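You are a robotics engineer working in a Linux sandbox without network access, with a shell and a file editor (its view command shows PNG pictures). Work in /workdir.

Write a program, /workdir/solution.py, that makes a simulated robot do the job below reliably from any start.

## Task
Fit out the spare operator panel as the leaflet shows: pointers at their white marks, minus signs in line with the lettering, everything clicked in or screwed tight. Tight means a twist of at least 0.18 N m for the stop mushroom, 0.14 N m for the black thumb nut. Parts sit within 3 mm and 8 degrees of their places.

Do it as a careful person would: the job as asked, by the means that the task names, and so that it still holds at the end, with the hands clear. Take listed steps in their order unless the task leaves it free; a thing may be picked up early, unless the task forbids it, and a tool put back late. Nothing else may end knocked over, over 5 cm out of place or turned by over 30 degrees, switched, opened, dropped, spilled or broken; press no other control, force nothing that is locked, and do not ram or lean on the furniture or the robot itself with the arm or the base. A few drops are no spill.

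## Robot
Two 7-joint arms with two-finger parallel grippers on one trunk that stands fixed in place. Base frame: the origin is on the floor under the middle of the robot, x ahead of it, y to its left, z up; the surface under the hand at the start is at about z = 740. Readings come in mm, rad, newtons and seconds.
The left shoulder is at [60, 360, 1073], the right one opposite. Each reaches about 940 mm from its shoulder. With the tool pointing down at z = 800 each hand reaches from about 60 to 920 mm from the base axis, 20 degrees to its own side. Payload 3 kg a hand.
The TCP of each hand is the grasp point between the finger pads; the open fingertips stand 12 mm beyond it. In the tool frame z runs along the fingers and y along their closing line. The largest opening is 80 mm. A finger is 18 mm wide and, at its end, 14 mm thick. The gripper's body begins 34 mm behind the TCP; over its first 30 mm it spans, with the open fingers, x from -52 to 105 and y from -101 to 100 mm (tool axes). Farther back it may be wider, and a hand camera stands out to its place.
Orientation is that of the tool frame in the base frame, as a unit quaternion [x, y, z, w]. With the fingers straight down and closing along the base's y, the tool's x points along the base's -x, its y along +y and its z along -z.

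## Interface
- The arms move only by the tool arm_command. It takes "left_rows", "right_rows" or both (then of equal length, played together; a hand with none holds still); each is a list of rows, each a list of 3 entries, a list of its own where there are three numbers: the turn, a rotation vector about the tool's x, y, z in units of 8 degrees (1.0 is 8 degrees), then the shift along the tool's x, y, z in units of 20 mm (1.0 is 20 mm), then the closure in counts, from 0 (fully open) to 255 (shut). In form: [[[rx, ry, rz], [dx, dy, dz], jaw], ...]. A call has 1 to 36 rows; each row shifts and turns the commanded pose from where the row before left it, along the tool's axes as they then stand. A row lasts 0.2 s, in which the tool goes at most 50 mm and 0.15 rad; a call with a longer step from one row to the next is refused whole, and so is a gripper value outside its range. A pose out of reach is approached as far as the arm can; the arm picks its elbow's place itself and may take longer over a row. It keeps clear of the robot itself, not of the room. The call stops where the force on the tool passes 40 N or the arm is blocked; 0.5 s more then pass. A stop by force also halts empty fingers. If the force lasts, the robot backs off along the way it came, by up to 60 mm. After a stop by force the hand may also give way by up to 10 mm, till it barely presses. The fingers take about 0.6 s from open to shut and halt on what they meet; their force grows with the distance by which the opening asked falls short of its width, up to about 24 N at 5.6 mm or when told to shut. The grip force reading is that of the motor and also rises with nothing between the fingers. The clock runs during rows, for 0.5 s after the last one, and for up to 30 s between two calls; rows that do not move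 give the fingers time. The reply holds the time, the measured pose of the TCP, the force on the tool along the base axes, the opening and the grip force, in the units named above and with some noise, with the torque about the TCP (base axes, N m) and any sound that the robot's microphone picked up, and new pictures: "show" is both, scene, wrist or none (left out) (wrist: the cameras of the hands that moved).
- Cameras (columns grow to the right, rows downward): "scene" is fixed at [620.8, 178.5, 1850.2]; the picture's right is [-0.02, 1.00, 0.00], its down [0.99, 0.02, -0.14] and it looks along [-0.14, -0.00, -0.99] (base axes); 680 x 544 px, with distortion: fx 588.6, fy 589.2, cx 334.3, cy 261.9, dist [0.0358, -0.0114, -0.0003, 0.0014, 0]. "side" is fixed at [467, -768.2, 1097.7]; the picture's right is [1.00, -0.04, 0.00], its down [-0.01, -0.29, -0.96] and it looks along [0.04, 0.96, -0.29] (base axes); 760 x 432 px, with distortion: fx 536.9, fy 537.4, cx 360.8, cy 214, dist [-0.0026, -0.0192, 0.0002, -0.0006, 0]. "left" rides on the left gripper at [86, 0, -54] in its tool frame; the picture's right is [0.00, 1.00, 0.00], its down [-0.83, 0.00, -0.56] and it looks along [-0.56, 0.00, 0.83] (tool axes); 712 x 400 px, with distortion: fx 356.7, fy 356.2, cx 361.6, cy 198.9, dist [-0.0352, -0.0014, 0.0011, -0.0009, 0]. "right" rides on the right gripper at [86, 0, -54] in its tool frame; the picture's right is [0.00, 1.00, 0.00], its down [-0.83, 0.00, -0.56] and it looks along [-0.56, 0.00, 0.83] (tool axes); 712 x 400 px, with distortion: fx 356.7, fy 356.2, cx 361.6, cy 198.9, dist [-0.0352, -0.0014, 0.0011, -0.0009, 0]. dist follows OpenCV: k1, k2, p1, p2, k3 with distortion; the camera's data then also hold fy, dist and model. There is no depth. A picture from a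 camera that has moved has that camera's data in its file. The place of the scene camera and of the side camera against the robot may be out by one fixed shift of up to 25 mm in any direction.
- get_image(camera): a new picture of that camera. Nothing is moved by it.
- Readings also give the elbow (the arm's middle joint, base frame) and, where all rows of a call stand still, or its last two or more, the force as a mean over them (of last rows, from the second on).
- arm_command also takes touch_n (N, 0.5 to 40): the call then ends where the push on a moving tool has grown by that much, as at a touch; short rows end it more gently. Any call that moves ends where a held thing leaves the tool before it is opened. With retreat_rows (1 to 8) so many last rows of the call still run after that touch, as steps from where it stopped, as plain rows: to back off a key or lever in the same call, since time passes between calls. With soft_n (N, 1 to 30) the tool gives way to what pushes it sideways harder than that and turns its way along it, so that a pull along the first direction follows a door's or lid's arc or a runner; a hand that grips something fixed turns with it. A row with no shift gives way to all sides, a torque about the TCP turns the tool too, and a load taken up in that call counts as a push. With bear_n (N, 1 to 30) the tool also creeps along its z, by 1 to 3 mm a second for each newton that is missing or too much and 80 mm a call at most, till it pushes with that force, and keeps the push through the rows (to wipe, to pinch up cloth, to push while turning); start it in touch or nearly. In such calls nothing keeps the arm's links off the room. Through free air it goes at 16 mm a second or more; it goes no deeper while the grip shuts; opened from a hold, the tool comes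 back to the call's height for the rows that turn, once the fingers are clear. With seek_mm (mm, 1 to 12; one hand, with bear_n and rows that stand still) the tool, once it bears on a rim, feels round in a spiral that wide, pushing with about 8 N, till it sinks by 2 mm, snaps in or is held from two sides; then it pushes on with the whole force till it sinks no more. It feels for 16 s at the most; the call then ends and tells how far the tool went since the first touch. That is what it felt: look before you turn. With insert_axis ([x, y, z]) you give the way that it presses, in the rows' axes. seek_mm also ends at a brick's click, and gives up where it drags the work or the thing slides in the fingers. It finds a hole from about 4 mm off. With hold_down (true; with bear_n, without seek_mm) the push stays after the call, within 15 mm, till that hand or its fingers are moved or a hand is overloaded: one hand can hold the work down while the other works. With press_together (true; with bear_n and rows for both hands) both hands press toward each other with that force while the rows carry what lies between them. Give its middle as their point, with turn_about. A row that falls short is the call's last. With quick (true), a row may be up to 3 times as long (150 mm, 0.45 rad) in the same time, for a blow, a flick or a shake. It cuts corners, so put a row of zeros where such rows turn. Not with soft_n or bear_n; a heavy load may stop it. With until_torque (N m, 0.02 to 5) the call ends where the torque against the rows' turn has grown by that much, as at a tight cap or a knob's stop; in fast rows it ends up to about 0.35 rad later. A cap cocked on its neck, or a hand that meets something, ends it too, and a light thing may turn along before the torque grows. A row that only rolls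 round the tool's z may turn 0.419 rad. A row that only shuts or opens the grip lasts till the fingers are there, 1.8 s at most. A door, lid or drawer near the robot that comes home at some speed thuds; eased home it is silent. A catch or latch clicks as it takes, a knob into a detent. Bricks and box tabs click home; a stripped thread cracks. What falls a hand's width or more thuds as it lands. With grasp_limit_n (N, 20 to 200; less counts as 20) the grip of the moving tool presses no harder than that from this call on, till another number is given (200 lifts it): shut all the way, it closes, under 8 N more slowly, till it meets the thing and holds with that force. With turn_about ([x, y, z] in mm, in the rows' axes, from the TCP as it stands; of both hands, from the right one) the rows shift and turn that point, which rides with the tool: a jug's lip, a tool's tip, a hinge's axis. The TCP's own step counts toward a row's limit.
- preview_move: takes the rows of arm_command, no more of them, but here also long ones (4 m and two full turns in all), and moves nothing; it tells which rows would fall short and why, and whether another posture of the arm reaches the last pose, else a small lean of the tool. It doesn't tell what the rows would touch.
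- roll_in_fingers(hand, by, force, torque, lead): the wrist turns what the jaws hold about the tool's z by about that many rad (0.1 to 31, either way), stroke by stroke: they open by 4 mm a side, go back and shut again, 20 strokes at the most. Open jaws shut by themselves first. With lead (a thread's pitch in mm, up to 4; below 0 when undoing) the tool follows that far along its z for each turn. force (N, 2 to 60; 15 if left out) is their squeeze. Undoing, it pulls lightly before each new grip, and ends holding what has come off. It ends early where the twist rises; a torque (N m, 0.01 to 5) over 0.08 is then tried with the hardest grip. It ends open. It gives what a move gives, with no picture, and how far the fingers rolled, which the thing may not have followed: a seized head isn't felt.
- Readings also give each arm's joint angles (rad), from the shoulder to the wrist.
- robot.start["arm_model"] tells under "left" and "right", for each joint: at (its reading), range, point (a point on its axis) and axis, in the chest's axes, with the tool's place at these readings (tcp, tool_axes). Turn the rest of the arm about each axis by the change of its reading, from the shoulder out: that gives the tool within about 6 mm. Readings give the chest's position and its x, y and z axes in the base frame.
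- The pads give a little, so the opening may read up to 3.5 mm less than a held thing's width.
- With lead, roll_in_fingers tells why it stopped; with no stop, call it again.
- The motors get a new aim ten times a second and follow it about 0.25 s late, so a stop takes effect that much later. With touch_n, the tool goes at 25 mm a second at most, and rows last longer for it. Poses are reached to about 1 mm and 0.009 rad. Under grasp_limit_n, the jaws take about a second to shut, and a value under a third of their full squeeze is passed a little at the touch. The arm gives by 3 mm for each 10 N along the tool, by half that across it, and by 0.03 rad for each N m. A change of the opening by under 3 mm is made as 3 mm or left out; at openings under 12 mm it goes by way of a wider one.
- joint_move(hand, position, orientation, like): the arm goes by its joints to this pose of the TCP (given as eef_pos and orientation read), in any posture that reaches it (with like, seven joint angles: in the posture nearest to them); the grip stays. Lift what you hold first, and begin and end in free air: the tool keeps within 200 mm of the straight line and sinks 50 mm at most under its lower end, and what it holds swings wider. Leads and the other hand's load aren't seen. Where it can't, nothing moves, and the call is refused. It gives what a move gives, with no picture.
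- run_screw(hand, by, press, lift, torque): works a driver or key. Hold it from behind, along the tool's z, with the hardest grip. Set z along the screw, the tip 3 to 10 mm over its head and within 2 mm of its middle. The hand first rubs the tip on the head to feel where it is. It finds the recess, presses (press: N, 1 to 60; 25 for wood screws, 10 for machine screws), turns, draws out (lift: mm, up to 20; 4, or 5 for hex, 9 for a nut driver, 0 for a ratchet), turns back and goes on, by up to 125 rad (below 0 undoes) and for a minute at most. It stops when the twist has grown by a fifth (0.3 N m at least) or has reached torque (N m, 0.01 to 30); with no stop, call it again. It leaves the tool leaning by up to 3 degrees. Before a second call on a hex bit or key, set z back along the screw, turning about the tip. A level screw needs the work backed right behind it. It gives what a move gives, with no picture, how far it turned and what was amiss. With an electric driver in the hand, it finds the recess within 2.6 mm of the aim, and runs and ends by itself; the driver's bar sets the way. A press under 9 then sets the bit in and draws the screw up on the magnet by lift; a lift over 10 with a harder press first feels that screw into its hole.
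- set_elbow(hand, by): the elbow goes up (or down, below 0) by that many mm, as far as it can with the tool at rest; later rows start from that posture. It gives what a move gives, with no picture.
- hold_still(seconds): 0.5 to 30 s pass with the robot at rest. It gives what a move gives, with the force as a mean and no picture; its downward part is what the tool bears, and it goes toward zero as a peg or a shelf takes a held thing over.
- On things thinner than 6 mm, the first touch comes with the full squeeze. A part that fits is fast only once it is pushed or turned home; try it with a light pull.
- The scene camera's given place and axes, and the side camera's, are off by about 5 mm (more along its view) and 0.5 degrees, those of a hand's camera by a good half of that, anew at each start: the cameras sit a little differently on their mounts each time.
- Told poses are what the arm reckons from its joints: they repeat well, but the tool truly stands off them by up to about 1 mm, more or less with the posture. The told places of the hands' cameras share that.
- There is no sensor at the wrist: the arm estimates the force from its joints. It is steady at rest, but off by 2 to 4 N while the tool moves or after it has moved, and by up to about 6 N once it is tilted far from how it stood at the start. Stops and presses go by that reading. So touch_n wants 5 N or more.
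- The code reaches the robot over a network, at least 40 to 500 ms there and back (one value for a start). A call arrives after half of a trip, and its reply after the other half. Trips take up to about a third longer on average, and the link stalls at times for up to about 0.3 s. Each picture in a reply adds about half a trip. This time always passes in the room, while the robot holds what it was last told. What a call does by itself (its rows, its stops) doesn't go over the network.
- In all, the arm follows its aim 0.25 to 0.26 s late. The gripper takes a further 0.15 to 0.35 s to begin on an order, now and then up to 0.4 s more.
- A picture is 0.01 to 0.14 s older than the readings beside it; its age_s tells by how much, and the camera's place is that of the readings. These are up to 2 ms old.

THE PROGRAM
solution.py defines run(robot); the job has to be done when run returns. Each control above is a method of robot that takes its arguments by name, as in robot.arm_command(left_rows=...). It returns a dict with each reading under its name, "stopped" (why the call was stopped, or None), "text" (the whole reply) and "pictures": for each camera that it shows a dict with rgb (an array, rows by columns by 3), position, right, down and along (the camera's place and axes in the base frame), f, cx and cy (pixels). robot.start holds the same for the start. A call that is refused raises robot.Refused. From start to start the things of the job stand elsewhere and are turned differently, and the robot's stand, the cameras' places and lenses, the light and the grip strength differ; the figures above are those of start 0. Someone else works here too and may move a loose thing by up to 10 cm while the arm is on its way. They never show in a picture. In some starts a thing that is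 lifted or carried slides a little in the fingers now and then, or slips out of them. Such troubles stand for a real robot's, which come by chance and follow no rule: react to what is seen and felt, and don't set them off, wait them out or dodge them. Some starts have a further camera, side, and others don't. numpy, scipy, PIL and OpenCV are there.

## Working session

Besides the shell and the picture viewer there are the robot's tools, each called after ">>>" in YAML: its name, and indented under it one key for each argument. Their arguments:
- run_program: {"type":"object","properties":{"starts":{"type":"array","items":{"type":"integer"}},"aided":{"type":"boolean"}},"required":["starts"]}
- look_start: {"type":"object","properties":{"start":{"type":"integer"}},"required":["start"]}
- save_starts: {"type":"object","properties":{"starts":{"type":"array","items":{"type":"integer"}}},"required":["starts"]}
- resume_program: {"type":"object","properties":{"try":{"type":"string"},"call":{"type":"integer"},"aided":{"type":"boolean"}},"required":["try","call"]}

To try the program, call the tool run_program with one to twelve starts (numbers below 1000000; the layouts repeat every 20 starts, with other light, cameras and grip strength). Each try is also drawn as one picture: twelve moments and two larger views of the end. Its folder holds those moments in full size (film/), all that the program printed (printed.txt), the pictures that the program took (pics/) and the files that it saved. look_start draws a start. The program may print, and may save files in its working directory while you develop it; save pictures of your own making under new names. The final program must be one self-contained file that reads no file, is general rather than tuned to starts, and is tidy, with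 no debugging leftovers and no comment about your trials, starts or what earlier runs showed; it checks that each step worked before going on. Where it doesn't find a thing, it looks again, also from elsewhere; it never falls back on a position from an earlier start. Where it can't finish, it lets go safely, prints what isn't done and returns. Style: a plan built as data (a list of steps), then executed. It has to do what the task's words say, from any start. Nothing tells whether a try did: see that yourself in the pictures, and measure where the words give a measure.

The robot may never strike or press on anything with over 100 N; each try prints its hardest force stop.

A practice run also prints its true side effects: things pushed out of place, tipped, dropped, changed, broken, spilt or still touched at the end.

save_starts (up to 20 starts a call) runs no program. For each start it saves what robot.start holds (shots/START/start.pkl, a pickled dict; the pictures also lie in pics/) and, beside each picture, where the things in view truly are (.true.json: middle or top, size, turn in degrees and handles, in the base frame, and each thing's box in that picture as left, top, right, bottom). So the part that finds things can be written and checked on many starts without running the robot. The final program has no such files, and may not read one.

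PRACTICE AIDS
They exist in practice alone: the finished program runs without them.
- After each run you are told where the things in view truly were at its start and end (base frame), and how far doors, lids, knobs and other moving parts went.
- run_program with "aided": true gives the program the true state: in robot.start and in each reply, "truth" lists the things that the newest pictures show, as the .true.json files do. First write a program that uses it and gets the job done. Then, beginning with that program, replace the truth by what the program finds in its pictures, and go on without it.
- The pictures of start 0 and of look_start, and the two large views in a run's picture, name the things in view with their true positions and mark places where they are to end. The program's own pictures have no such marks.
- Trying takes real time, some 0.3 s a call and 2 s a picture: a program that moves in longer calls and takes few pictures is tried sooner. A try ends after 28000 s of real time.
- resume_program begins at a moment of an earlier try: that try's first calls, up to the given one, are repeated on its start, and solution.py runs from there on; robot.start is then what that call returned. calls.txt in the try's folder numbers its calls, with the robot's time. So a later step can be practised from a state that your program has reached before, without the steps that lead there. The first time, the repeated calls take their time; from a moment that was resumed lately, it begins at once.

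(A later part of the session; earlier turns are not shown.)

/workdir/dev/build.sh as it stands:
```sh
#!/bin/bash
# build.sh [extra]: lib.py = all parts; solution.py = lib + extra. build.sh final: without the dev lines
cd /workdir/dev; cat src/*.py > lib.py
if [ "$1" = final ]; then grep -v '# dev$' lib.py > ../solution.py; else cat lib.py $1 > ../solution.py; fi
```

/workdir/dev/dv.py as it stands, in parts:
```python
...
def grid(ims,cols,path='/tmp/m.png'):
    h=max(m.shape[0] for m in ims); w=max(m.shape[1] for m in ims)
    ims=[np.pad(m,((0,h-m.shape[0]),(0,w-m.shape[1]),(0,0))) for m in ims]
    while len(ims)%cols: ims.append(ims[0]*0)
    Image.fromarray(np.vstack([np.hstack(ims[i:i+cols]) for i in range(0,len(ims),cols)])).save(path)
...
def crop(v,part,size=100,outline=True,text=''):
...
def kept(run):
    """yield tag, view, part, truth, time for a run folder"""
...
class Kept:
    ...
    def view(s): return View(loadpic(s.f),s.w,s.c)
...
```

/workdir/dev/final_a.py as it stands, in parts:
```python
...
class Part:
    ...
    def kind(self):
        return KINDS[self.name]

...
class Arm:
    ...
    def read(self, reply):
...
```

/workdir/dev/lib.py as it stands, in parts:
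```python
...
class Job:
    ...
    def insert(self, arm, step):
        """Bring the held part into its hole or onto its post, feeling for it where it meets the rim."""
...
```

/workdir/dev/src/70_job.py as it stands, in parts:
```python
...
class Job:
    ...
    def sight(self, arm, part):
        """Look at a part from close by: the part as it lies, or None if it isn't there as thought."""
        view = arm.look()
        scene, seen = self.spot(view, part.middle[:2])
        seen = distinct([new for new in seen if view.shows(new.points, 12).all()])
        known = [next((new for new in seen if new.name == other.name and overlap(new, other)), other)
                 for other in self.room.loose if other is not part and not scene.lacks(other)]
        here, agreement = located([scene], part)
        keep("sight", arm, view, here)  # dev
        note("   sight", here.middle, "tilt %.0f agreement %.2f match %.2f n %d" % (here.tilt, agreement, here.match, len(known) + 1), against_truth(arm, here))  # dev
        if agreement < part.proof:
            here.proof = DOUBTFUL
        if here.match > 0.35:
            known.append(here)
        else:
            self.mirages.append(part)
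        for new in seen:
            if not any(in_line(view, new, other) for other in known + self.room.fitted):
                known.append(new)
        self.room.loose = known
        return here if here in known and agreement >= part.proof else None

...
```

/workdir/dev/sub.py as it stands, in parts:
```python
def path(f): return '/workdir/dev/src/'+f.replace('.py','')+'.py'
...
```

>>> run_program:
  starts: [316,314]

```text
start 316: the program ran to its end; ended at 1515 s after 692 calls; force stops 0; side effects: none; picture: runs/049_start316/film.png
truly, at the start (base frame, mm): stop collar middle [504.0, 426.0, 745.0], turned 63.0 degrees; scale ring middle [795.0, -456.0, 744.0], turned -147.0 degrees; hand feed wheel middle [454.0, -389.0, 748.0], turned -101.0 degrees; green lamp lens middle [404.0, 227.0, 751.0], turned 0.0 degrees; orange lamp lens middle [694.0, 18.0, 751.0], turned 59.0 degrees; red lamp lens middle [284.0, 252.0, 751.0], turned -57.0 degrees; green push button middle [522.0, 344.0, 753.0], turned 97.0 degrees; red push button middle [667.0, 181.0, 753.0], turned 125.0 degrees; white push button middle [720.0, 117.0, 753.0], turned 24.0 degrees; blue push button middle [512.0, 230.0, 753.0], turned -76.0 degrees; pointer knob middle [593.0, 215.0, 749.0], turned -25.0 degrees; pointer knob middle [389.0, 63.0, 749.0], turned -82.0 degrees; pointer knob middle [634.0, -360.0, 749.0], turned 89.0 degrees; white plus keycap middle [720.0, -189.0, 750.0], turned 79.0 degrees; yellow minus keycap middle [674.0, -249.0, 750.0], turned -5.0 degrees; yellow minus keycap middle [399.0, -228.0, 750.0], turned -172.0 degrees
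truly, at the end (base frame, mm): stop collar middle [623.0, 76.0, 791.0], turned 63.0 degrees; scale ring middle [525.0, -161.0, 790.0], turned -146.0 degrees; hand feed wheel middle [524.0, -162.0, 804.0], turned -86.0 degrees; green lamp lens middle [404.0, 227.0, 751.0], turned 0.0 degrees; orange lamp lens middle [694.0, 18.0, 751.0], turned 59.0 degrees; red lamp lens middle [284.0, 252.0, 751.0], turned -57.0 degrees; green push button middle [522.0, 344.0, 753.0], turned 97.0 degrees; red push button middle [667.0, 181.0, 753.0], turned 125.0 degrees; white push button middle [720.0, 117.0, 753.0], turned 24.0 degrees; blue push button middle [512.0, 230.0, 753.0], turned -76.0 degrees; pointer knob middle [593.0, 215.0, 749.0], turned -25.0 degrees; pointer knob middle [389.0, 63.0, 749.0], turned -82.0 degrees; pointer knob middle [634.0, -360.0, 749.0], turned 89.0 degrees; white plus keycap middle [720.0, -189.0, 750.0], turned 79.0 degrees; yellow minus keycap middle [674.0, -249.0, 750.0], turned -5.0 degrees; yellow minus keycap middle [399.0, -228.0, 750.0], turned -172.0 degrees
stop mushroom mode high
Trying again: the stop mushroom didn't go in.
stop mushroom mode caught
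stop mushroom done
thumb nut mode high
Trying again: the part slipped out of the fingers.
thumb nut mode left
Trying again: forced: left on its post.
Trying again: the thumb nut couldn't be made out.
thumb nut done

start 314: the program ran to its end; ended at 859 s after 354 calls; force stops 0; side effects: none; picture: runs/049_start314/film.png
truly, at the start (base frame, mm): stop collar middle [687.0, 286.0, 745.0], turned -75.0 degrees; scale ring middle [660.0, -245.0, 744.0], turned -8.0 degrees; hand feed wheel middle [505.0, -332.0, 748.0], turned 178.0 degrees; green lamp lens middle [529.0, 490.0, 751.0], turned -139.0 degrees; orange lamp lens middle [804.0, 405.0, 751.0], turned 156.0 degrees; red lamp lens middle [650.0, 358.0, 751.0], turned 49.0 degrees; green push button middle [711.0, 206.0, 753.0], turned -131.0 degrees; red push button middle [439.0, 133.0, 753.0], turned -121.0 degrees; white push button middle [591.0, 313.0, 753.0], turned -167.0 degrees; blue push button middle [733.0, 75.0, 753.0], turned -113.0 degrees; pointer knob middle [562.0, 412.0, 749.0], turned 128.0 degrees; pointer knob middle [486.0, 394.0, 749.0], turned -58.0 degrees; pointer knob middle [404.0, -46.0, 749.0], turned 119.0 degrees; white plus keycap middle [390.0, 2.0, 750.0], turned 153.0 degrees; yellow minus keycap middle [702.0, -128.0, 750.0], turned -122.0 degrees; yellow minus keycap middle [640.0, -159.0, 750.0], turned -25.0 degrees
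truly, at the end (base frame, mm): stop collar middle [622.0, 175.0, 791.0], turned -75.0 degrees; scale ring middle [525.0, -62.0, 790.0], turned -7.0 degrees; hand feed wheel middle [525.0, -62.0, 804.0], turned 178.0 degrees; green lamp lens middle [529.0, 490.0, 751.0], turned -139.0 degrees; orange lamp lens middle [804.0, 405.0, 751.0], turned 156.0 degrees; red lamp lens middle [650.0, 358.0, 751.0], turned 49.0 degrees; green push button middle [711.0, 206.0, 753.0], turned -131.0 degrees; red push button middle [439.0, 133.0, 753.0], turned -121.0 degrees; white push button middle [591.0, 313.0, 753.0], turned -167.0 degrees; blue push button middle [733.0, 75.0, 753.0], turned -113.0 degrees; pointer knob middle [562.0, 412.0, 749.0], turned 128.0 degrees; pointer knob middle [486.0, 394.0, 749.0], turned -58.0 degrees; pointer knob middle [404.0, -46.0, 749.0], turned 119.0 degrees; white plus keycap middle [390.0, 2.0, 750.0], turned 153.0 degrees; yellow minus keycap middle [702.0, -128.0, 750.0], turned -122.0 degrees; yellow minus keycap middle [640.0, -159.0, 750.0], turned -25.0 degrees
stop mushroom mode high
Trying again: the stop mushroom didn't go in.
stop mushroom mode left
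Trying again: forced: left on its post.
stop mushroom done
thumb nut mode high
Trying again: the thumb nut didn't go in.
thumb nut mode caught
thumb nut done
```

```bash
cd /workdir; cp dev/final_a.py solution.py; sed -n '/STEP thumb/,$p' runs/049_start316/log.txt | cut -c1-210; echo; sed -n '/STEP stop mush/,$p' runs/049_start314/log.txt | cut -c1-180 | grep -v "roll\|move\|agree\|sight"
```

```text
STEP thumb nut (-50, -112) attempt 0 t 518.4
  move right [ 127.4 -314.   -38.4] cost 1.8 yaw -30 pitch -0 w 26 doubt 0.0 -> [ -50.  -112.    25.9] pitch 0
   sight [ 128.2 -313.8  -38.4] tilt 0 agreement 1.84 match 0.90 n 15 
  move right [ 128.2 -313.8  -38.4] cost 1.4 yaw -30 pitch -0 w 26 doubt 0.0 -> [ -50.  -112.    25.9] pitch 0
   agree [ 0.7 -0.8  0. ] turn 0.0 share 0.81 match 0.95 
   grip [0.2 0.  0. ] w 25.1 of 25.5 [-0.2 -0.7 -1.3] 37.1
MODE high
   STOPPED: stopped in row 7 (right hand): the held thing left the tool; the commanded pose is now the measured one [ -33.  -130.1   81. ] [1.5 0.3 0.1]
TROUBLE the part slipped out of the fingers
STEP thumb nut (-50, -112) attempt 1 t 556.6
   examine ['90 z12 0.35 1.00', '0 z8 0.29 0.90', '180 z8 0.25 0.86', '0 z41 -0.04 -1.73', '88 z16 0.32 0.80', '11 z16 0.34 0.60', '159 z5 0.33 0.59'] [ -42.  -123.7   12.2] 
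   examine ['0 z-38 1.54 0.66', '180 z-38 1.17 0.74', '90 z-34 0.90 1.00'] [   2.  -186.9  -38.4] 
  move right [   2.  -186.9  -38.4] cost 3.1 yaw 90 pitch -0 w 26 doubt 1.0 -> [ -50.  -112.    25.9] pitch 0
   sight [   0.9 -186.3  -38.4] tilt 0 agreement 1.46 match 0.84 n 15 
  move right [   0.9 -186.3  -38.4] cost 3.1 yaw 90 pitch -0 w 26 doubt 1.0 -> [ -50.  -112.    25.9] pitch 0
   agree [0.2 0.2 0. ] turn 0.0 share 0.47 match 0.91 
   grip [ 0.5 -0.3  0.1] w 24.8 of 25.5 [ 0.  -1.2 -1.7] 37.6
MODE left
   hold [ 0.  -0.3  0.1] share 0.47 w 24.8 
   in [ 0.3 -0.5  7.8] [ 0.1 -2.3  2.8] underside 33.7 short 0.0
TROUBLE forced: left on its post
STEP thumb nut (-50, -112) attempt 2 t 619.5
   examine ['0 z41 1.62 1.00', '90 z12 0.44 0.18', '180 z8 0.26 -0.01', '0 z8 0.25 -0.04'] [ -49.3 -112.1   40.9] 
  move right [ -49.3 -112.1   40.9] cost 1.0 yaw -240 pitch -0 w 26 doubt 0.0 -> [ -50.  -112.    25.9] pitch 0
   sight [ -50.2 -111.4   40.9] tilt 0 agreement 1.04 match 0.20 n 15 
   survey right 100 250 thumb nut
   survey right -160 250 thumb nut
   survey right -130 60 thumb nut
   survey right 60 430 thumb nut
   survey left 100 250 thumb nut
   examine ['90 z-34 0.36 1.00', '180 z-38 0.33 0.58', '0 z-38 0.19 0.55', '100 z-28 0.32 0.57', '158 z-39 0.44 0.39', '19 z-40 0.43 0.45'] [300.4 249.8 -33.8] 
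   survey left 100 250 thumb nut
   survey left -160 250 thumb nut
   survey left -130 60 thumb nut
   survey left 60 430 thumb nut
   survey right 100 250 thumb nut
   survey right -160 250 thumb nut
   survey right -130 60 thumb nut
   survey right 60 430 thumb nut
   survey right 0 60 thumb nut
   survey right 110 40 thumb nut
   survey right -90 200 thumb nut
   survey right 120 260 thumb nut
   survey right -200 430 thumb nut
   survey right 130 500 thumb nut
   reposed [ -14.7 -500.   238.9] [ 0.3  0.  -0.7  2.2  0.   1.  -0.4] [ 0.3  0.  -0.7  2.2  0.   0.9 -0.4]
   survey left 0 60 thumb nut
   survey left 110 40 thumb nut
   survey left -90 200 thumb nut
   survey left 120 260 thumb nut
   survey left -200 430 thumb nut
   survey left 130 500 thumb nut
   survey left 100 250 thumb nut
   reposed [245.8 237.1 133.9] [ 0.6  0.8 -0.5  1.4  0.3  0.8  0.2] [ 0.3  0.8 -0.   1.4 -0.1  0.7  0.5]
   examine ['90 z-34 0.33 1.00', '0 z-38 0.30 0.64', '180 z-38 0.21 0.71', '82 z-36 0.35 0.94', '12 z-31 0.33 0.53', '159 z-25 0.30 0.51'] [301.  250.1 -33.8] 
   survey left 100 250 thumb nut
   survey left -160 250 thumb nut
   survey left -130 60 thumb nut
   survey left 60 430 thumb nut
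   survey right 100 250 thumb nut
   survey right -160 250 thumb nut
   survey right -130 60 thumb nut
   survey right 60 430 thumb nut
   survey right 0 60 thumb nut
   survey right 110 40 thumb nut
   survey right -90 200 thumb nut
   survey right 120 260 thumb nut
   survey right -200 430 thumb nut
   survey right 130 500 thumb nut
   reposed [ -14.7 -500.   238.9] [ 0.4  0.  -0.8  2.2  0.   1.  -0.4] [ 0.4  0.  -0.8  2.2  0.   1.  -0.4]
   survey left 0 60 thumb nut
   survey left 110 40 thumb nut
   survey left -90 200 thumb nut
   survey left 120 260 thumb nut
   survey left -200 430 thumb nut
   survey left 130 500 thumb nut
   survey left 100 250 thumb nut
   examine ['180 z-38 0.36 1.00', '90 z-34 0.32 0.69', '0 z-38 0.35 0.41', '169 z-25 0.45 0.15', '94 z-19 0.51 0.09', '38 z-22 0.50 0.03'] [296.  244.3 -38.4] 
   survey left 100 250 thumb nut
   survey left -160 250 thumb nut
   survey left -130 60 thumb nut
   survey left 60 430 thumb nut
   survey right 100 250 thumb nut
   survey right -160 250 thumb nut
   survey right -130 60 thumb nut
   survey right 60 430 thumb nut
   survey right 0 60 thumb nut
   survey right 110 40 thumb nut
   survey right -90 200 thumb nut
   survey right 120 260 thumb nut
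   survey right -200 430 thumb nut
   survey right 130 500 thumb nut
   reposed [ -14.7 -500.   238.9] [ 0.4  0.  -0.8  2.2  0.   1.  -0.4] [ 0.4  0.  -0.8  2.2  0.   1.  -0.4]
   survey left 0 60 thumb nut
   survey left 110 40 thumb nut
   survey left -90 200 thumb nut
   survey left 120 260 thumb nut
   survey left -200 430 thumb nut
   survey left 130 500 thumb nut
   reposed [-14.7 500.  238.9] [ 0.4 -0.1 -0.6  2.3 -0.1  0.9 -0.1] [-0.  -0.1 -0.2  2.3 -0.   0.9 -0.2]
   survey left 100 250 thumb nut
   examine ['180 z-38 0.10 0.00', '90 z-34 0.09 0.00', '0 z-38 0.05 -0.00', '178 z-36 0.20 0.00', '108 z-28 0.16 -0.00', '18 z-29 0.15 0.00'] [299.6 246.2 -38.4] 
   survey left 100 250 thumb nut
   NO VIEW left [355.7 244.5 -33.8] -11.185105141576537 5
   NO VIEW left [355.7 244.5 -33.8] 63.814894858423465 5
   examine ['0 z-38 0.00 0.00', '90 z-34 0.00 0.00', '180 z-38 0.00 0.00', '43 z-31 0.16 0.00', '86 z16 0.23 0.00', '128 z-28 0.32 0.00'] [336.6 249.1 -38.4] 
   survey left 100 250 thumb nut
   survey left -160 250 thumb nut
   survey left -130 60 thumb nut
   survey left 60 430 thumb nut
   survey right 100 250 thumb nut
   survey right -160 250 thumb nut
   survey right -130 60 thumb nut
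   survey right 60 430 thumb nut
   survey right 0 60 thumb nut
   survey right 110 40 thumb nut
   survey right -90 200 thumb nut
   survey right 120 260 thumb nut
   survey right -200 430 thumb nut
   survey right 130 500 thumb nut
   reposed [ -14.7 -500.   238.9] [ 0.5  0.  -0.8  2.2  0.   1.  -0.4] [ 0.5  0.  -0.8  2.2  0.   1.  -0.4]
   survey left 0 60 thumb nut
   survey left 110 40 thumb nut
   survey left -90 200 thumb nut
   survey left 120 260 thumb nut
   survey left -200 430 thumb nut
   survey left 130 500 thumb nut
   survey left 100 250 thumb nut
   reposed [238.4 233.1 130. ] [ 0.6  0.8 -0.4  1.5  0.3  0.6  0.3] [ 0.3  0.7 -0.1  1.5 -0.2  0.6  0.5]
   examine ['90 z-34 0.25 1.00', '180 z-38 0.14 0.83', '0 z-38 0.15 0.71', '84 z-37 0.31 1.14', '170 z-32 0.21 0.63', '6 z-39 0.22 0.73'] [305.3 249.5 -33.8] 
   survey left 100 250 thumb nut
   survey left -160 250 thumb nut
   survey left -130 60 thumb nut
   survey left 60 430 thumb nut
   survey right 100 250 thumb nut
   survey right -160 250 thumb nut
   survey right -130 60 thumb nut
   survey right 60 430 thumb nut
   survey right 0 60 thumb nut
   survey right 110 40 thumb nut
   survey right -90 200 thumb nut
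   survey right 120 260 thumb nut
   survey right -200 430 thumb nut
   survey right 130 500 thumb nut
   reposed [ -14.7 -500.   238.9] [ 0.5  0.  -0.9  2.2  0.   1.  -0.4] [ 0.5  0.  -0.9  2.2  0.   1.  -0.4]
   survey left 0 60 thumb nut
   survey left 110 40 thumb nut
   survey left -90 200 thumb nut
   survey left 120 260 thumb nut
   survey left -200 430 thumb nut
   survey left 130 500 thumb nut
   survey left 100 250 thumb nut
   reposed [219.9 195.1 130. ] [ 0.9  0.9 -0.7  1.6  0.1  0.4  0.9] [ 0.5  0.7 -0.2  1.6 -0.7  0.5  1.3]
   examine ['90 z-34 0.36 1.00', '180 z-38 0.43 0.69', '0 z-38 0.36 0.62', '96 z-30 0.39 0.91', '158 z-40 0.48 0.55', '16 z-40 0.44 0.54'] [302.  250.9 -33.8] 
TROUBLE the thumb nut couldn't be made out
STEP thumb nut (-50, -112) attempt 3 t 1263.7
   examine ['0 z41 1.52 1.00', '90 z12 0.43 0.22', '0 z8 0.29 -0.01', '180 z8 0.27 -0.04'] [ -49.2 -112.2   40.9] 
  move right [ -49.2 -112.2   40.9] cost 1.0 yaw 60 pitch -0 w 26 doubt 0.0 -> [ -50.  -112.    25.9] pitch 0
   sight [ -49.  -111.3   40.9] tilt 0 agreement 1.76 match 0.91 n 15 
  move right [ -49.  -111.3   40.9] cost 0.9 yaw 60 pitch -0 w 26 doubt 0.0 -> [ -50.  -112.    25.9] pitch 0
   agree [-0.   0.1  0. ] turn 0.0 share 0.86 match 0.91 
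   grip [-0.7  0.4  0.8] w 24.5 of 25.5 [-2.7  0.6  0.3] 36.8
   roll [ -50.2 -111.4   49. ] ['fingers rolled: 6.283', 'strokes: 3']
   roll [ -49.7 -111.    47.4] ['fingers rolled: 6.283', 'strokes: 3']
   roll [ -50.  -111.2   46.5] ['fingers rolled: 6.283', 'strokes: 3']
   roll [ -49.8 -111.5   44.9] ['fingers rolled: 6.283', 'strokes: 3']
   roll [ -49.5 -110.9   43. ] ['fingers rolled: 6.283', 'strokes: 3']
   roll [ -49.7 -111.6   41.6] ['fingers rolled: 5.463', 'strokes: 4', 'stopped: the twist at the wrist rose to the torque asked for']
   roll [ -49.3 -112.2   42.6] ['fingers rolled: 0.035', 'strokes: 2', 'stopped: the twist at the wrist rose to the torque asked for']
   agree [ 0.8 -0.9 -0. ] turn 0.0 share 0.77 match 0.87 
   reposed [-223.5 -489.9  283.6] [ 0.3 -0.9 -0.8  2.6 -0.6  1.3  0.5] [-0.3 -0.7 -0.2  2.7 -0.2  1.1  0.1]

STEP stop mushroom (48, 126) attempt 0 t 243.1
   grip [-0.   0.1 -0. ] w 38.5 of 39.6 [ 0.   0.2 -0.7] 38.5
MODE high
   hold [-0.   0.9 -0.3] share 0.94 w 38.5 
   in [0.3 0.3 7.2] [-4.8  1.5  7.4] underside 17.4 short 0.0
   seek [0.2 0.2 7.2] [-1.9  0.9  1.4] nd): it sank and bears again, or is held from
   seek [0.1 0.2 7.2] [-1.6  0.7  1. ] nd): it sank and bears again, or is held from
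   pull 6.0 [ 0.6 -1.2  0. ]
TROUBLE the stop mushroom didn't go in
   hold [ 0.  -0.3  3.4] share 0.91 w 38.4 
   down [ 1.   0.1 -0.2] [-2.5  0.1  4.7] short 0.0
STEP stop mushroom (48, 126) attempt 1 t 312.5
   grip [ 0.4 -0.9 -0.2] w 38.4 of 39.6 [0.2 0.8 0.1] 39.1
MODE left
   hold [ 0.   0.9 -0.4] share 0.93 w 38.4 
   in [0.  0.1 5.2] [ 1.2 -0.4 -0.6] underside 15.3 short 0.0
TROUBLE forced: left on its post
STEP stop mushroom (48, 126) attempt 2 t 355.7
   examine ['0 z29 1.84 1.00', '74 z19 1.06 0.87', '0 z14 0.91 0.86', '180 z14 0.79 0.55'] [ 48.  125.8  28.8] 
   grip [ 0.5 -0.2  0.5] w 38.5 of 39.6 [ 4.  -1.9  0.7] 38.9
STEP thumb nut (-50, -112) attempt 0 t 496.1
   grip [-0.4  0.5  0.1] w 24.6 of 25.5 [-0.9 -0.4  1.1] 38.9
MODE high
   hold [ 0.  -0.6 -0.2] share 0.86 w 24.6 
   in [-0.6  0.2 10.4] [-0.1  0.1 -0.2] underside 36.3 short 0.0
   seek [-0.9  0.5 10.3] [ 6.4 -6.5  8. ] None
   seek [-0.2 -0.1 10.3] [-0.4  1.3 -1.2] and): it sank and bears again, or is held fro
   pull 5.9 [ 0.4 -0.3 -1.3]
TROUBLE the thumb nut didn't go in
   hold [-0.   0.1  2.4] share 0.83 w 24.6 
   down [ 0.2 -0.1  0.3] [ 1.7 -0.7  2.4] short 0.0
STEP thumb nut (-50, -112) attempt 1 t 584.7
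   grip [-0.1  0.1 -0.9] w 24.6 of 25.5 [ 2.3 -0.1 -0.5] 39.2
MODE caught
   hold [ 0.  -1.3  0.2] share 0.89 w 24.6 
   in [ 0.6  0.1 10.3] [-0.6 -1.9  8.3] underside 36.2 short 0.0
   seek [ 0.5 -0.3 10.2] [ 0.1 -1.   3. ] None
   seek [ 0.4 -0.6 10.3] [-1.1  0.4  2.9] None
   pull 0.1 [  3.3   3.4 -11.6]
```

```bash
cd /workdir/dev; cat src/45_find.py; grep -n "EXAMINED\|DOUBTFUL" src/*.py | head; cat src/*.py > lib.py; cat > /tmp/v.py <<'E'
import sys; sys.path.insert(0,'/workdir/dev')
from dv import *
K=[k for k in kept('049_start316') if k.part.name=='thumb nut' and k.tag=='sight']
for k in K: print(k.f,k.part.p,k.t)
ims=[k.view.rgb[::-1,::-1] for k in K[-2:]]+[crop(k.view,k.part,400) for k in K[-2:]]
grid(ims,2)
E
python3 /tmp/v.py
```

```text
# ---------------------------------------------------------------- finding parts

# The agreement, up to 2, that a close look has to show for a part to be believed to lie as thought.
EXAMINED, EXPECTED, DOUBTFUL = 0.8, 1.25, np.inf


@dataclass(eq=False)
class Part:
    name: str
    p: np.ndarray
    R: np.ndarray
    score: float = 0.0  # how much of a picture it explains, in mm2
    match: float = 0.0  # how well its colours agree with the picture, up to 1
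    apart: bool = True  # it shows whole, with bare ground around it
    proof: float = EXPECTED

    @property
    def kind(self):
        return KINDS[self.name]

    @property
    def middle(self):
        return self.p + self.R[:, 2] * self.kind.height / 2

    @property
    def points(self):
        return self.kind.points @ self.R.T + self.p

    @property
    def level(self):
        return 0.0 if over_panel(self.middle) else TABLE

    @property
    def tilt(self):
        return np.degrees(np.arccos(np.clip(self.R[2, 2], -1, 1)))

    @property
    def settled(self):
        return round(self.tilt) in self.kind.tilts


def box(half, low, high):
    return spread(np.linspace(-half[0], half[0], 9), np.linspace(-half[1], half[1], 17), (low, high))


def over_panel(p, margin=0):
    return (abs(p[..., :2]) < PANEL_HALF + margin).all(-1)


def resting(name, xy, R, level):
    """The part in this attitude with its middle over xy, set down on the level."""
    kind = KINDS[name]
    return Part(name, np.r_[xy - R[:2, 2] * kind.height / 2, level - (kind.points @ R[2]).min()], R)


def attitudes(kind, tilt, step=15):
    """The ways in which a part may be turned at this tilt."""
    period = {0: kind.period, 180: 90 * kind.square}.get(round(tilt), 360)
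    rolls = (0, 90) if kind.period == 180 and 45 < tilt < 135 else (0,)
    return [yawed(yaw) @ turn([0, tilt, 0]) @ yawed(roll) for yaw in range(0, period or 1, step) for roll in rolls]


def colour_features(rgb, ground):
    brightest = rgb.max(-1) + 0.25
    return np.stack([np.log((rgb.mean(-1) + 0.1) / (ground.mean(-1) + 0.1)),
                     (rgb[..., 0] - rgb[..., 1]) / brightest, (rgb[..., 2] - rgb[..., 1]) / brightest], -1)


def likeness(differences, spread):
    return -4.5 * np.log1p(((differences / spread) ** 2).sum(-1) / 6) - np.log(spread).sum()


def table_coloured(rgb):
    red, green, blue = (rgb[..., i] + 0.01 for i in range(3))
    return (blue > 1.08 * red) & (blue < 1.55 * red) & (blue > 1.03 * green) & (green > 0.4) & (green < 2.6)


class Scene:
    """A view read as colours: for each pixel, how much likelier each part colour is than the bare ground."""

    def __init__(self, view, fitted=(), heed=None):
        """The panel's holes and posts and the fitted parts are ignored, except at the place to heed."""
        self.view = view
        rgb = cv2.GaussianBlur(view.rgb.astype(np.float32), (0, 0), 0.6) / view.grey.astype(np.float32)
        self.rgb = rgb
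        self.scale = view.scale(view.on_level(view.size / 2, TABLE))
        top = view.cover([box(PANEL_HALF - 3, 0, 0)])
        panel = view.cover([box(PANEL_HALF + 1, TABLE, 0), box(FEET_HALF, TABLE, TABLE + 4)], 1)
        known = ([np.vstack([ring(r + 1, 0), ring(r + 1, z)]) + [x, y, 0] for x, y, r, z in POSTS]
                 + [ring(r + 1, 0, 1 if square else None) + [x, y, 0] for x, y, r, square in HOLES])
        known = [solid for solid in known + [part.points for part in fitted]
                 if heed is None or np.hypot(*(solid.mean(0)[:2] - heed)) > 5]
        table = cv2.medianBlur(np.uint8(table_coloured(cv2.blur(rgb, (3, 3)))), int(16 * self.scale) | 1) > 0
        size = int(75 * self.scale) | 1  # what isn't table and is larger than any part is foreign
        foreign = np.pad(np.uint8(view.hidden | ~table & ~panel), size, constant_values=1)
        foreign = cv2.morphologyEx(foreign, cv2.MORPH_OPEN, np.ones((size, size)))[size:-size, size:-size] > 0
        shown = ~view.hidden & ~view.cover(known, 1)
        self.heeded = {TABLE: shown & ~foreign & ~panel, 0: shown & ~foreign & (top | ~panel)}  # for parts on each level
        ground = np.where(top[..., None], self.usual(top & shown), self.usual(table & self.heeded[TABLE]))
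        features = colour_features(rgb, ground)
        off_ground = features - colour_features(ground, ground)
        off_ground[..., 0] /= np.where(off_ground[..., 0] < 0, 2, 1)  # shadows
        odds = {colour: likeness(features - middle, spread) for colour, (middle, spread) in COLOURS.items()}
        odds["ground"] = likeness(off_ground, GROUND_SPREAD)
        best = np.max(list(odds.values()), 0)
        agreement = {colour: np.exp((odds[colour] - best) / 2).astype(np.float32) for colour in odds}
        agreement["black"] = np.maximum(agreement["black"], 0.7 * agreement["white"] * self.glare())
        self.evidence = {colour: agreement[colour] - agreement["ground"] for colour in COLOURS}
        self.bare = (agreement["ground"] > 0.5) | table & (features[..., 0] < 0)
        shade = np.log(rgb.max(2) + 0.3)
        relief = (shade - cv2.GaussianBlur(shade, (0, 0), 2.5 * self.scale)) / 0.2
        for mark, sign, weight in (("light mark", 1, 12), ("dark mark", -1, 4)):  # small, but they tell much
            self.evidence[mark] = np.float32(weight * (np.clip(sign * relief, 0, 1) - 0.5))

    def glare(self):
        """Where the camera's lamp is mirrored by level faces, so that black looks pale."""
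        spot = ring(0.25 * (self.view.eye[2] - TABLE), TABLE) + self.view.eye * [1, 1, 0]
        return self.view.cover([spot])

    def usual(self, where):
        """The ground's colour about each pixel, judged from the given pixels."""
        rgb = self.rgb
        if where.sum() < 500:
            return np.ones_like(rgb)
        filled = np.where(where[..., None], rgb, np.median(rgb[where][::7], 0))
        small = np.clip(filled[2::4, 2::4] * 60, 0, 255).astype(np.uint8)
        smooth = cv2.medianBlur(small, int(self.scale * 15) * 2 + 1).astype(np.float32) / 60
        return cv2.resize(cv2.GaussianBlur(smooth, (0, 0), 2), rgb.shape[1::-1])

    def placed(self, part, reach):
        """The part shifted on its level by up to reach to where it explains most, with its score."""
        view, scale = self.view, self.view.scale(part.middle)
        pieces, names = faces(view, part), [None, *self.evidence, "hole", "steel"]
        drawing, corner = paint(pieces, [names.index(piece[0]) for piece in pieces], int(5 * scale) + 1)
        slack = int(reach * scale)
        size = np.array(drawing.shape[::-1]) + 2 * slack

        def window(image):
            return cv2.warpAffine(image, np.c_[np.eye(2), slack - corner], size.tolist(), flags=cv2.INTER_NEAREST)

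        heeded = window(np.uint8(self.heeded[part.level]))
        sums = {colour: cv2.matchTemplate(window(self.evidence[colour]) * heeded, np.float32(drawing == names.index(colour)), cv2.TM_CCORR)
                for colour in {piece[0] for piece in pieces} & set(self.evidence)}
        _, best, _, (j, i) = cv2.minMaxLoc(sum(sums.values()))
        agreeing = sum(sums[colour][i, j] for colour in sums if colour in COLOURS)
        under = np.s_[i:i + drawing.shape[0], j:j + drawing.shape[1]]
        body = (drawing > 0) & (drawing < names.index("hole"))
        heeded, bare = heeded[under] > 0, (heeded * window(np.uint8(self.bare)))[under] > 0
        near, far = (cv2.dilate(np.uint8(drawing > 0), np.ones((int(d * scale) * 2 + 1,) * 2)) > 0 for d in (2, 5))
        around = far & ~near
        apart = bare[around].sum() > max(0.65 * heeded[around].sum(), 0.3 * around.sum()) and heeded[body].sum() > 0.65 * body.sum()
        shift = view.on_level(view.project(part.middle) + [j - slack, i - slack], part.middle[2]) - part.middle
        score = best / scale ** 2 * heeded[far].mean() ** 2
        return Part(part.name, part.p + shift, part.R, score, agreeing / max(heeded[body].sum(), 1), apart)

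    def lacks(self, part):
        """Whether the part's place is in plain view and the part isn't there."""
        pixels = self.view.project(part.points[::5]).round().astype(int)
        plain = self.view.shows(part.points, 10).all() and self.heeded[part.level][pixels[:, 1], pixels[:, 0]].all()
        return plain and self.placed(part, 3).match < 0.2

    def spots(self, colour, width, level):
        """Places on a level about which enough of a colour shows for a thing of that width."""
        size = int(width * self.scale) | 1
        share = cv2.blur(np.maximum(self.evidence[colour], 0) * self.heeded[level], (size, size))
        share = cv2.GaussianBlur(share, (0, 0), size / 8)
        peaks = np.argwhere((share > 0.13) & (share == cv2.dilate(share, np.ones((size, size)))))
        places = [self.view.on_level(peak[::-1], level + 13)[:2] for peak in peaks[np.argsort(-share[tuple(peaks.T)])]]
        return [xy for xy in places if over_panel(xy) == (level == 0)][:12]

    def find(self, name, astray):
        """What may be parts of that name. One that is astray may lie anywhere and any way up."""
        kind, found = KINDS[name], []
        colours = dict.fromkeys(colour for colour, _ in kind.shape if colour in (kind.colour, "black" * astray))
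        ways = [R for tilt in kind.tilts[:None if astray else 1] for R in attitudes(kind, tilt)]
        for level, colour in product((TABLE, 0) if astray else (TABLE,), colours):
            for xy in self.spots(colour, kind.width, level):
                part = max((self.placed(resting(name, xy, R, level), 10) for R in ways), key=lambda part: part.score)
                if part.match > 0.35 and part.apart:
                    found.append(replace(part, proof=DOUBTFUL) if astray else part)
        return found


def judged(scenes, part):
    tries = [scene.placed(part, 1) for scene in scenes]
    return replace(part, score=np.mean([each.score for each in tries]), match=np.mean([each.match for each in tries]))


def best_fit(scenes, fits):
    """Of parts fitted to edges, each with its share of them, the one that agrees best, and its agreement."""
    fits = [(judged(scenes, part), share) for part, share in fits]
    return max(((part, share + part.match) for part, share in fits), key=lambda fit: fit[1])


def located(scenes, part):
    """The part as the scenes show it near its place, at its height and tilt, and the agreement of edges and colours."""
    def tried(R):
        tries = [scene.placed(Part(part.name, part.middle - R[:, 2] * part.kind.height / 2, R), 12) for scene in scenes]
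        p = np.average([each.p for each in tries], 0, [max(each.score, 1) for each in tries])
        return judged(scenes, replace(part, p=p, R=R))

    ways = attitudes(part.kind, part.tilt, 10) if part.settled and part.proof != EXAMINED else [part.R]
    guesses = [max(map(tried, ways), key=lambda guess: guess.score)] + [part] * (part.proof == EXAMINED)
    return best_fit(scenes, [measured([scene.view for scene in scenes], guess) for guess in guesses])


def propped(scenes, part):
    """Likewise for a part that may lie higher or lean on something."""
    fits = [fit_edges([scene.view for scene in scenes], replace(part, p=part.p + lift * UP),
                      np.diag([8, 8, 8, 20, 20, 20]), (14, 12, 10, 8, 6, 4, 3, 2, 2, 1.5)) for lift in (0, 7, 14)]
    return best_fit(scenes, fits)


def overlap(a, b):
    return np.hypot(*(a.middle - b.middle)[:2]) < 0.4 * (a.kind.width + b.kind.width)


def in_line(view, a, b):
    """Whether two parts take up much the same place in a view."""
    apart = np.linalg.norm(view.project(a.middle) - view.project(b.middle))
    return apart < 0.33 * sum(part.kind.width * view.scale(part.middle) for part in (a, b))


def distinct(parts, wanted=None):
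    """The best of the parts, none on top of another; with wanted, no more of a name than that list holds."""
    kept = []
    for part in sorted(parts, key=lambda part: -part.score * part.match):
        surplus = wanted is not None and sum(other.name == part.name for other in kept) >= wanted.count(part.name)
        if not surplus and not any(overlap(part, other) for other in kept):
            kept.append(part)
    return kept

src/45_find.py:5:EXAMINED, EXPECTED, DOUBTFUL = 0.8, 1.25, np.inf
src/45_find.py:181:                    found.append(replace(part, proof=DOUBTFUL) if astray else part)
src/45_find.py:203:    ways = attitudes(part.kind, part.tilt, 10) if part.settled and part.proof != EXAMINED else [part.R]
src/45_find.py:204:    guesses = [max(map(tried, ways), key=lambda guess: guess.score)] + [part] * (part.proof == EXAMINED)
src/70_job.py:182:            self.room.loose.append(replace(seen, proof=EXAMINED))
src/70_job.py:195:            here.proof = DOUBTFUL
src/70_job.py:221:            if part.proof == DOUBTFUL:
src/70_job.py:227:                if part.proof == EXAMINED:
src/70_job.py:231:                part.proof = DOUBTFUL
src/70_job.py:317:        self.room.loose.append(part if round(part.tilt) in (0, part.kind.tilts[0]) else replace(part, proof=DOUBTFUL))
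/workdir/runs/049_start316/pics/287_right [ 128.2  -313.84  -45.95] 530.4
/workdir/runs/049_start316/pics/318_right [   0.89 -186.3   -45.95] 583.9
/workdir/runs/049_start316/pics/354_right [ -50.25 -111.37   33.4 ] 634.7
/workdir/runs/049_start316/pics/710_right [ -48.97 -111.26   33.4 ] 1285.8
```

View /tmp/m.png

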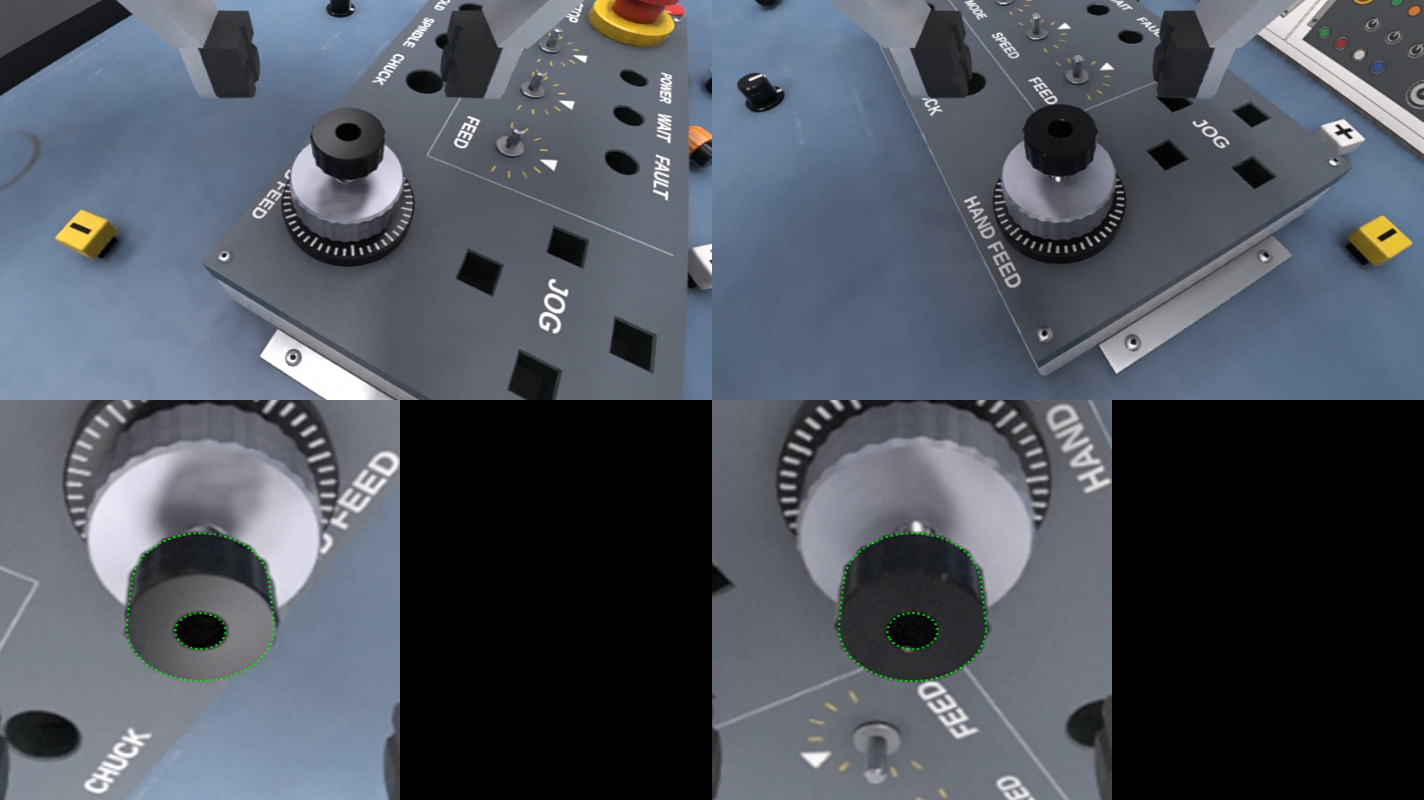

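```bash
cd /workdir/dev; python3 - <<'E'
def sub(f, a, b):
    s = open(f).read(); assert s.count(a) == 1, (f, a, s.count(a)); open(f, 'w').write(s.replace(a, b))
sub('src/70_job.py', '''        if here.match > 0.35:
            known.append(here)''', '''        if here.match > 0.35 or part.kind.colour == "black" and agreement > 1:  # a gleam can hide black
            known.append(here)''')
E
./build.sh final; cp ../solution.py final_b.py; diff final_a.py final_b.py; python3 -m pyflakes final_b.py 2>&1 | head; python3 -c "import ast;ast.parse(open('final_b.py').read())"; grep -n "note(\|keep(\|open(\|# dev\|truth" final_b.py
```

```text
937a938,950
>     def unload(self):
>         """Rise till the hand barely presses."""
>         for _ in range(2):
>             if self.force[2] > 4:
>                 self.rise(self.force[2] / STIFFNESS - 0.5)
> 
>     def pulls_off(self):
>         """Pull lightly upward; tells whether the held part came along."""
>         self.unload()
>         before = self.p[2]
>         self.rise(6, step=1, rest=2)
>         return self.p[2] > before + 3
> 
1447c1460
<         if here.match > 0.35:
---
>         if here.match > 0.35 or part.kind.colour == "black" and agreement > 1:  # a gleam can hide black
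1551,1553c1564
<         for _ in range(2):
<             if arm.force[2] > 4:
<                 arm.rise(arm.force[2] / STIFFNESS - 0.5)
---
>         arm.unload()
1575c1586,1587
<             raise Trouble(f"the {step.name} didn't go in")
---
>             if arm.pulls_off() or step.means != "screw":  # else its thread has caught
>                 raise Trouble(f"the {step.name} didn't go in")
1609c1621,1623
<         self.lay(arm, step)
---
>         if np.linalg.norm(arm.held.p - step.loosely.p) > 3:  # else it lies on its post already
>             self.insert(arm, step)
>         self.let_go(arm)
python3.13: No module named pyflakes
```

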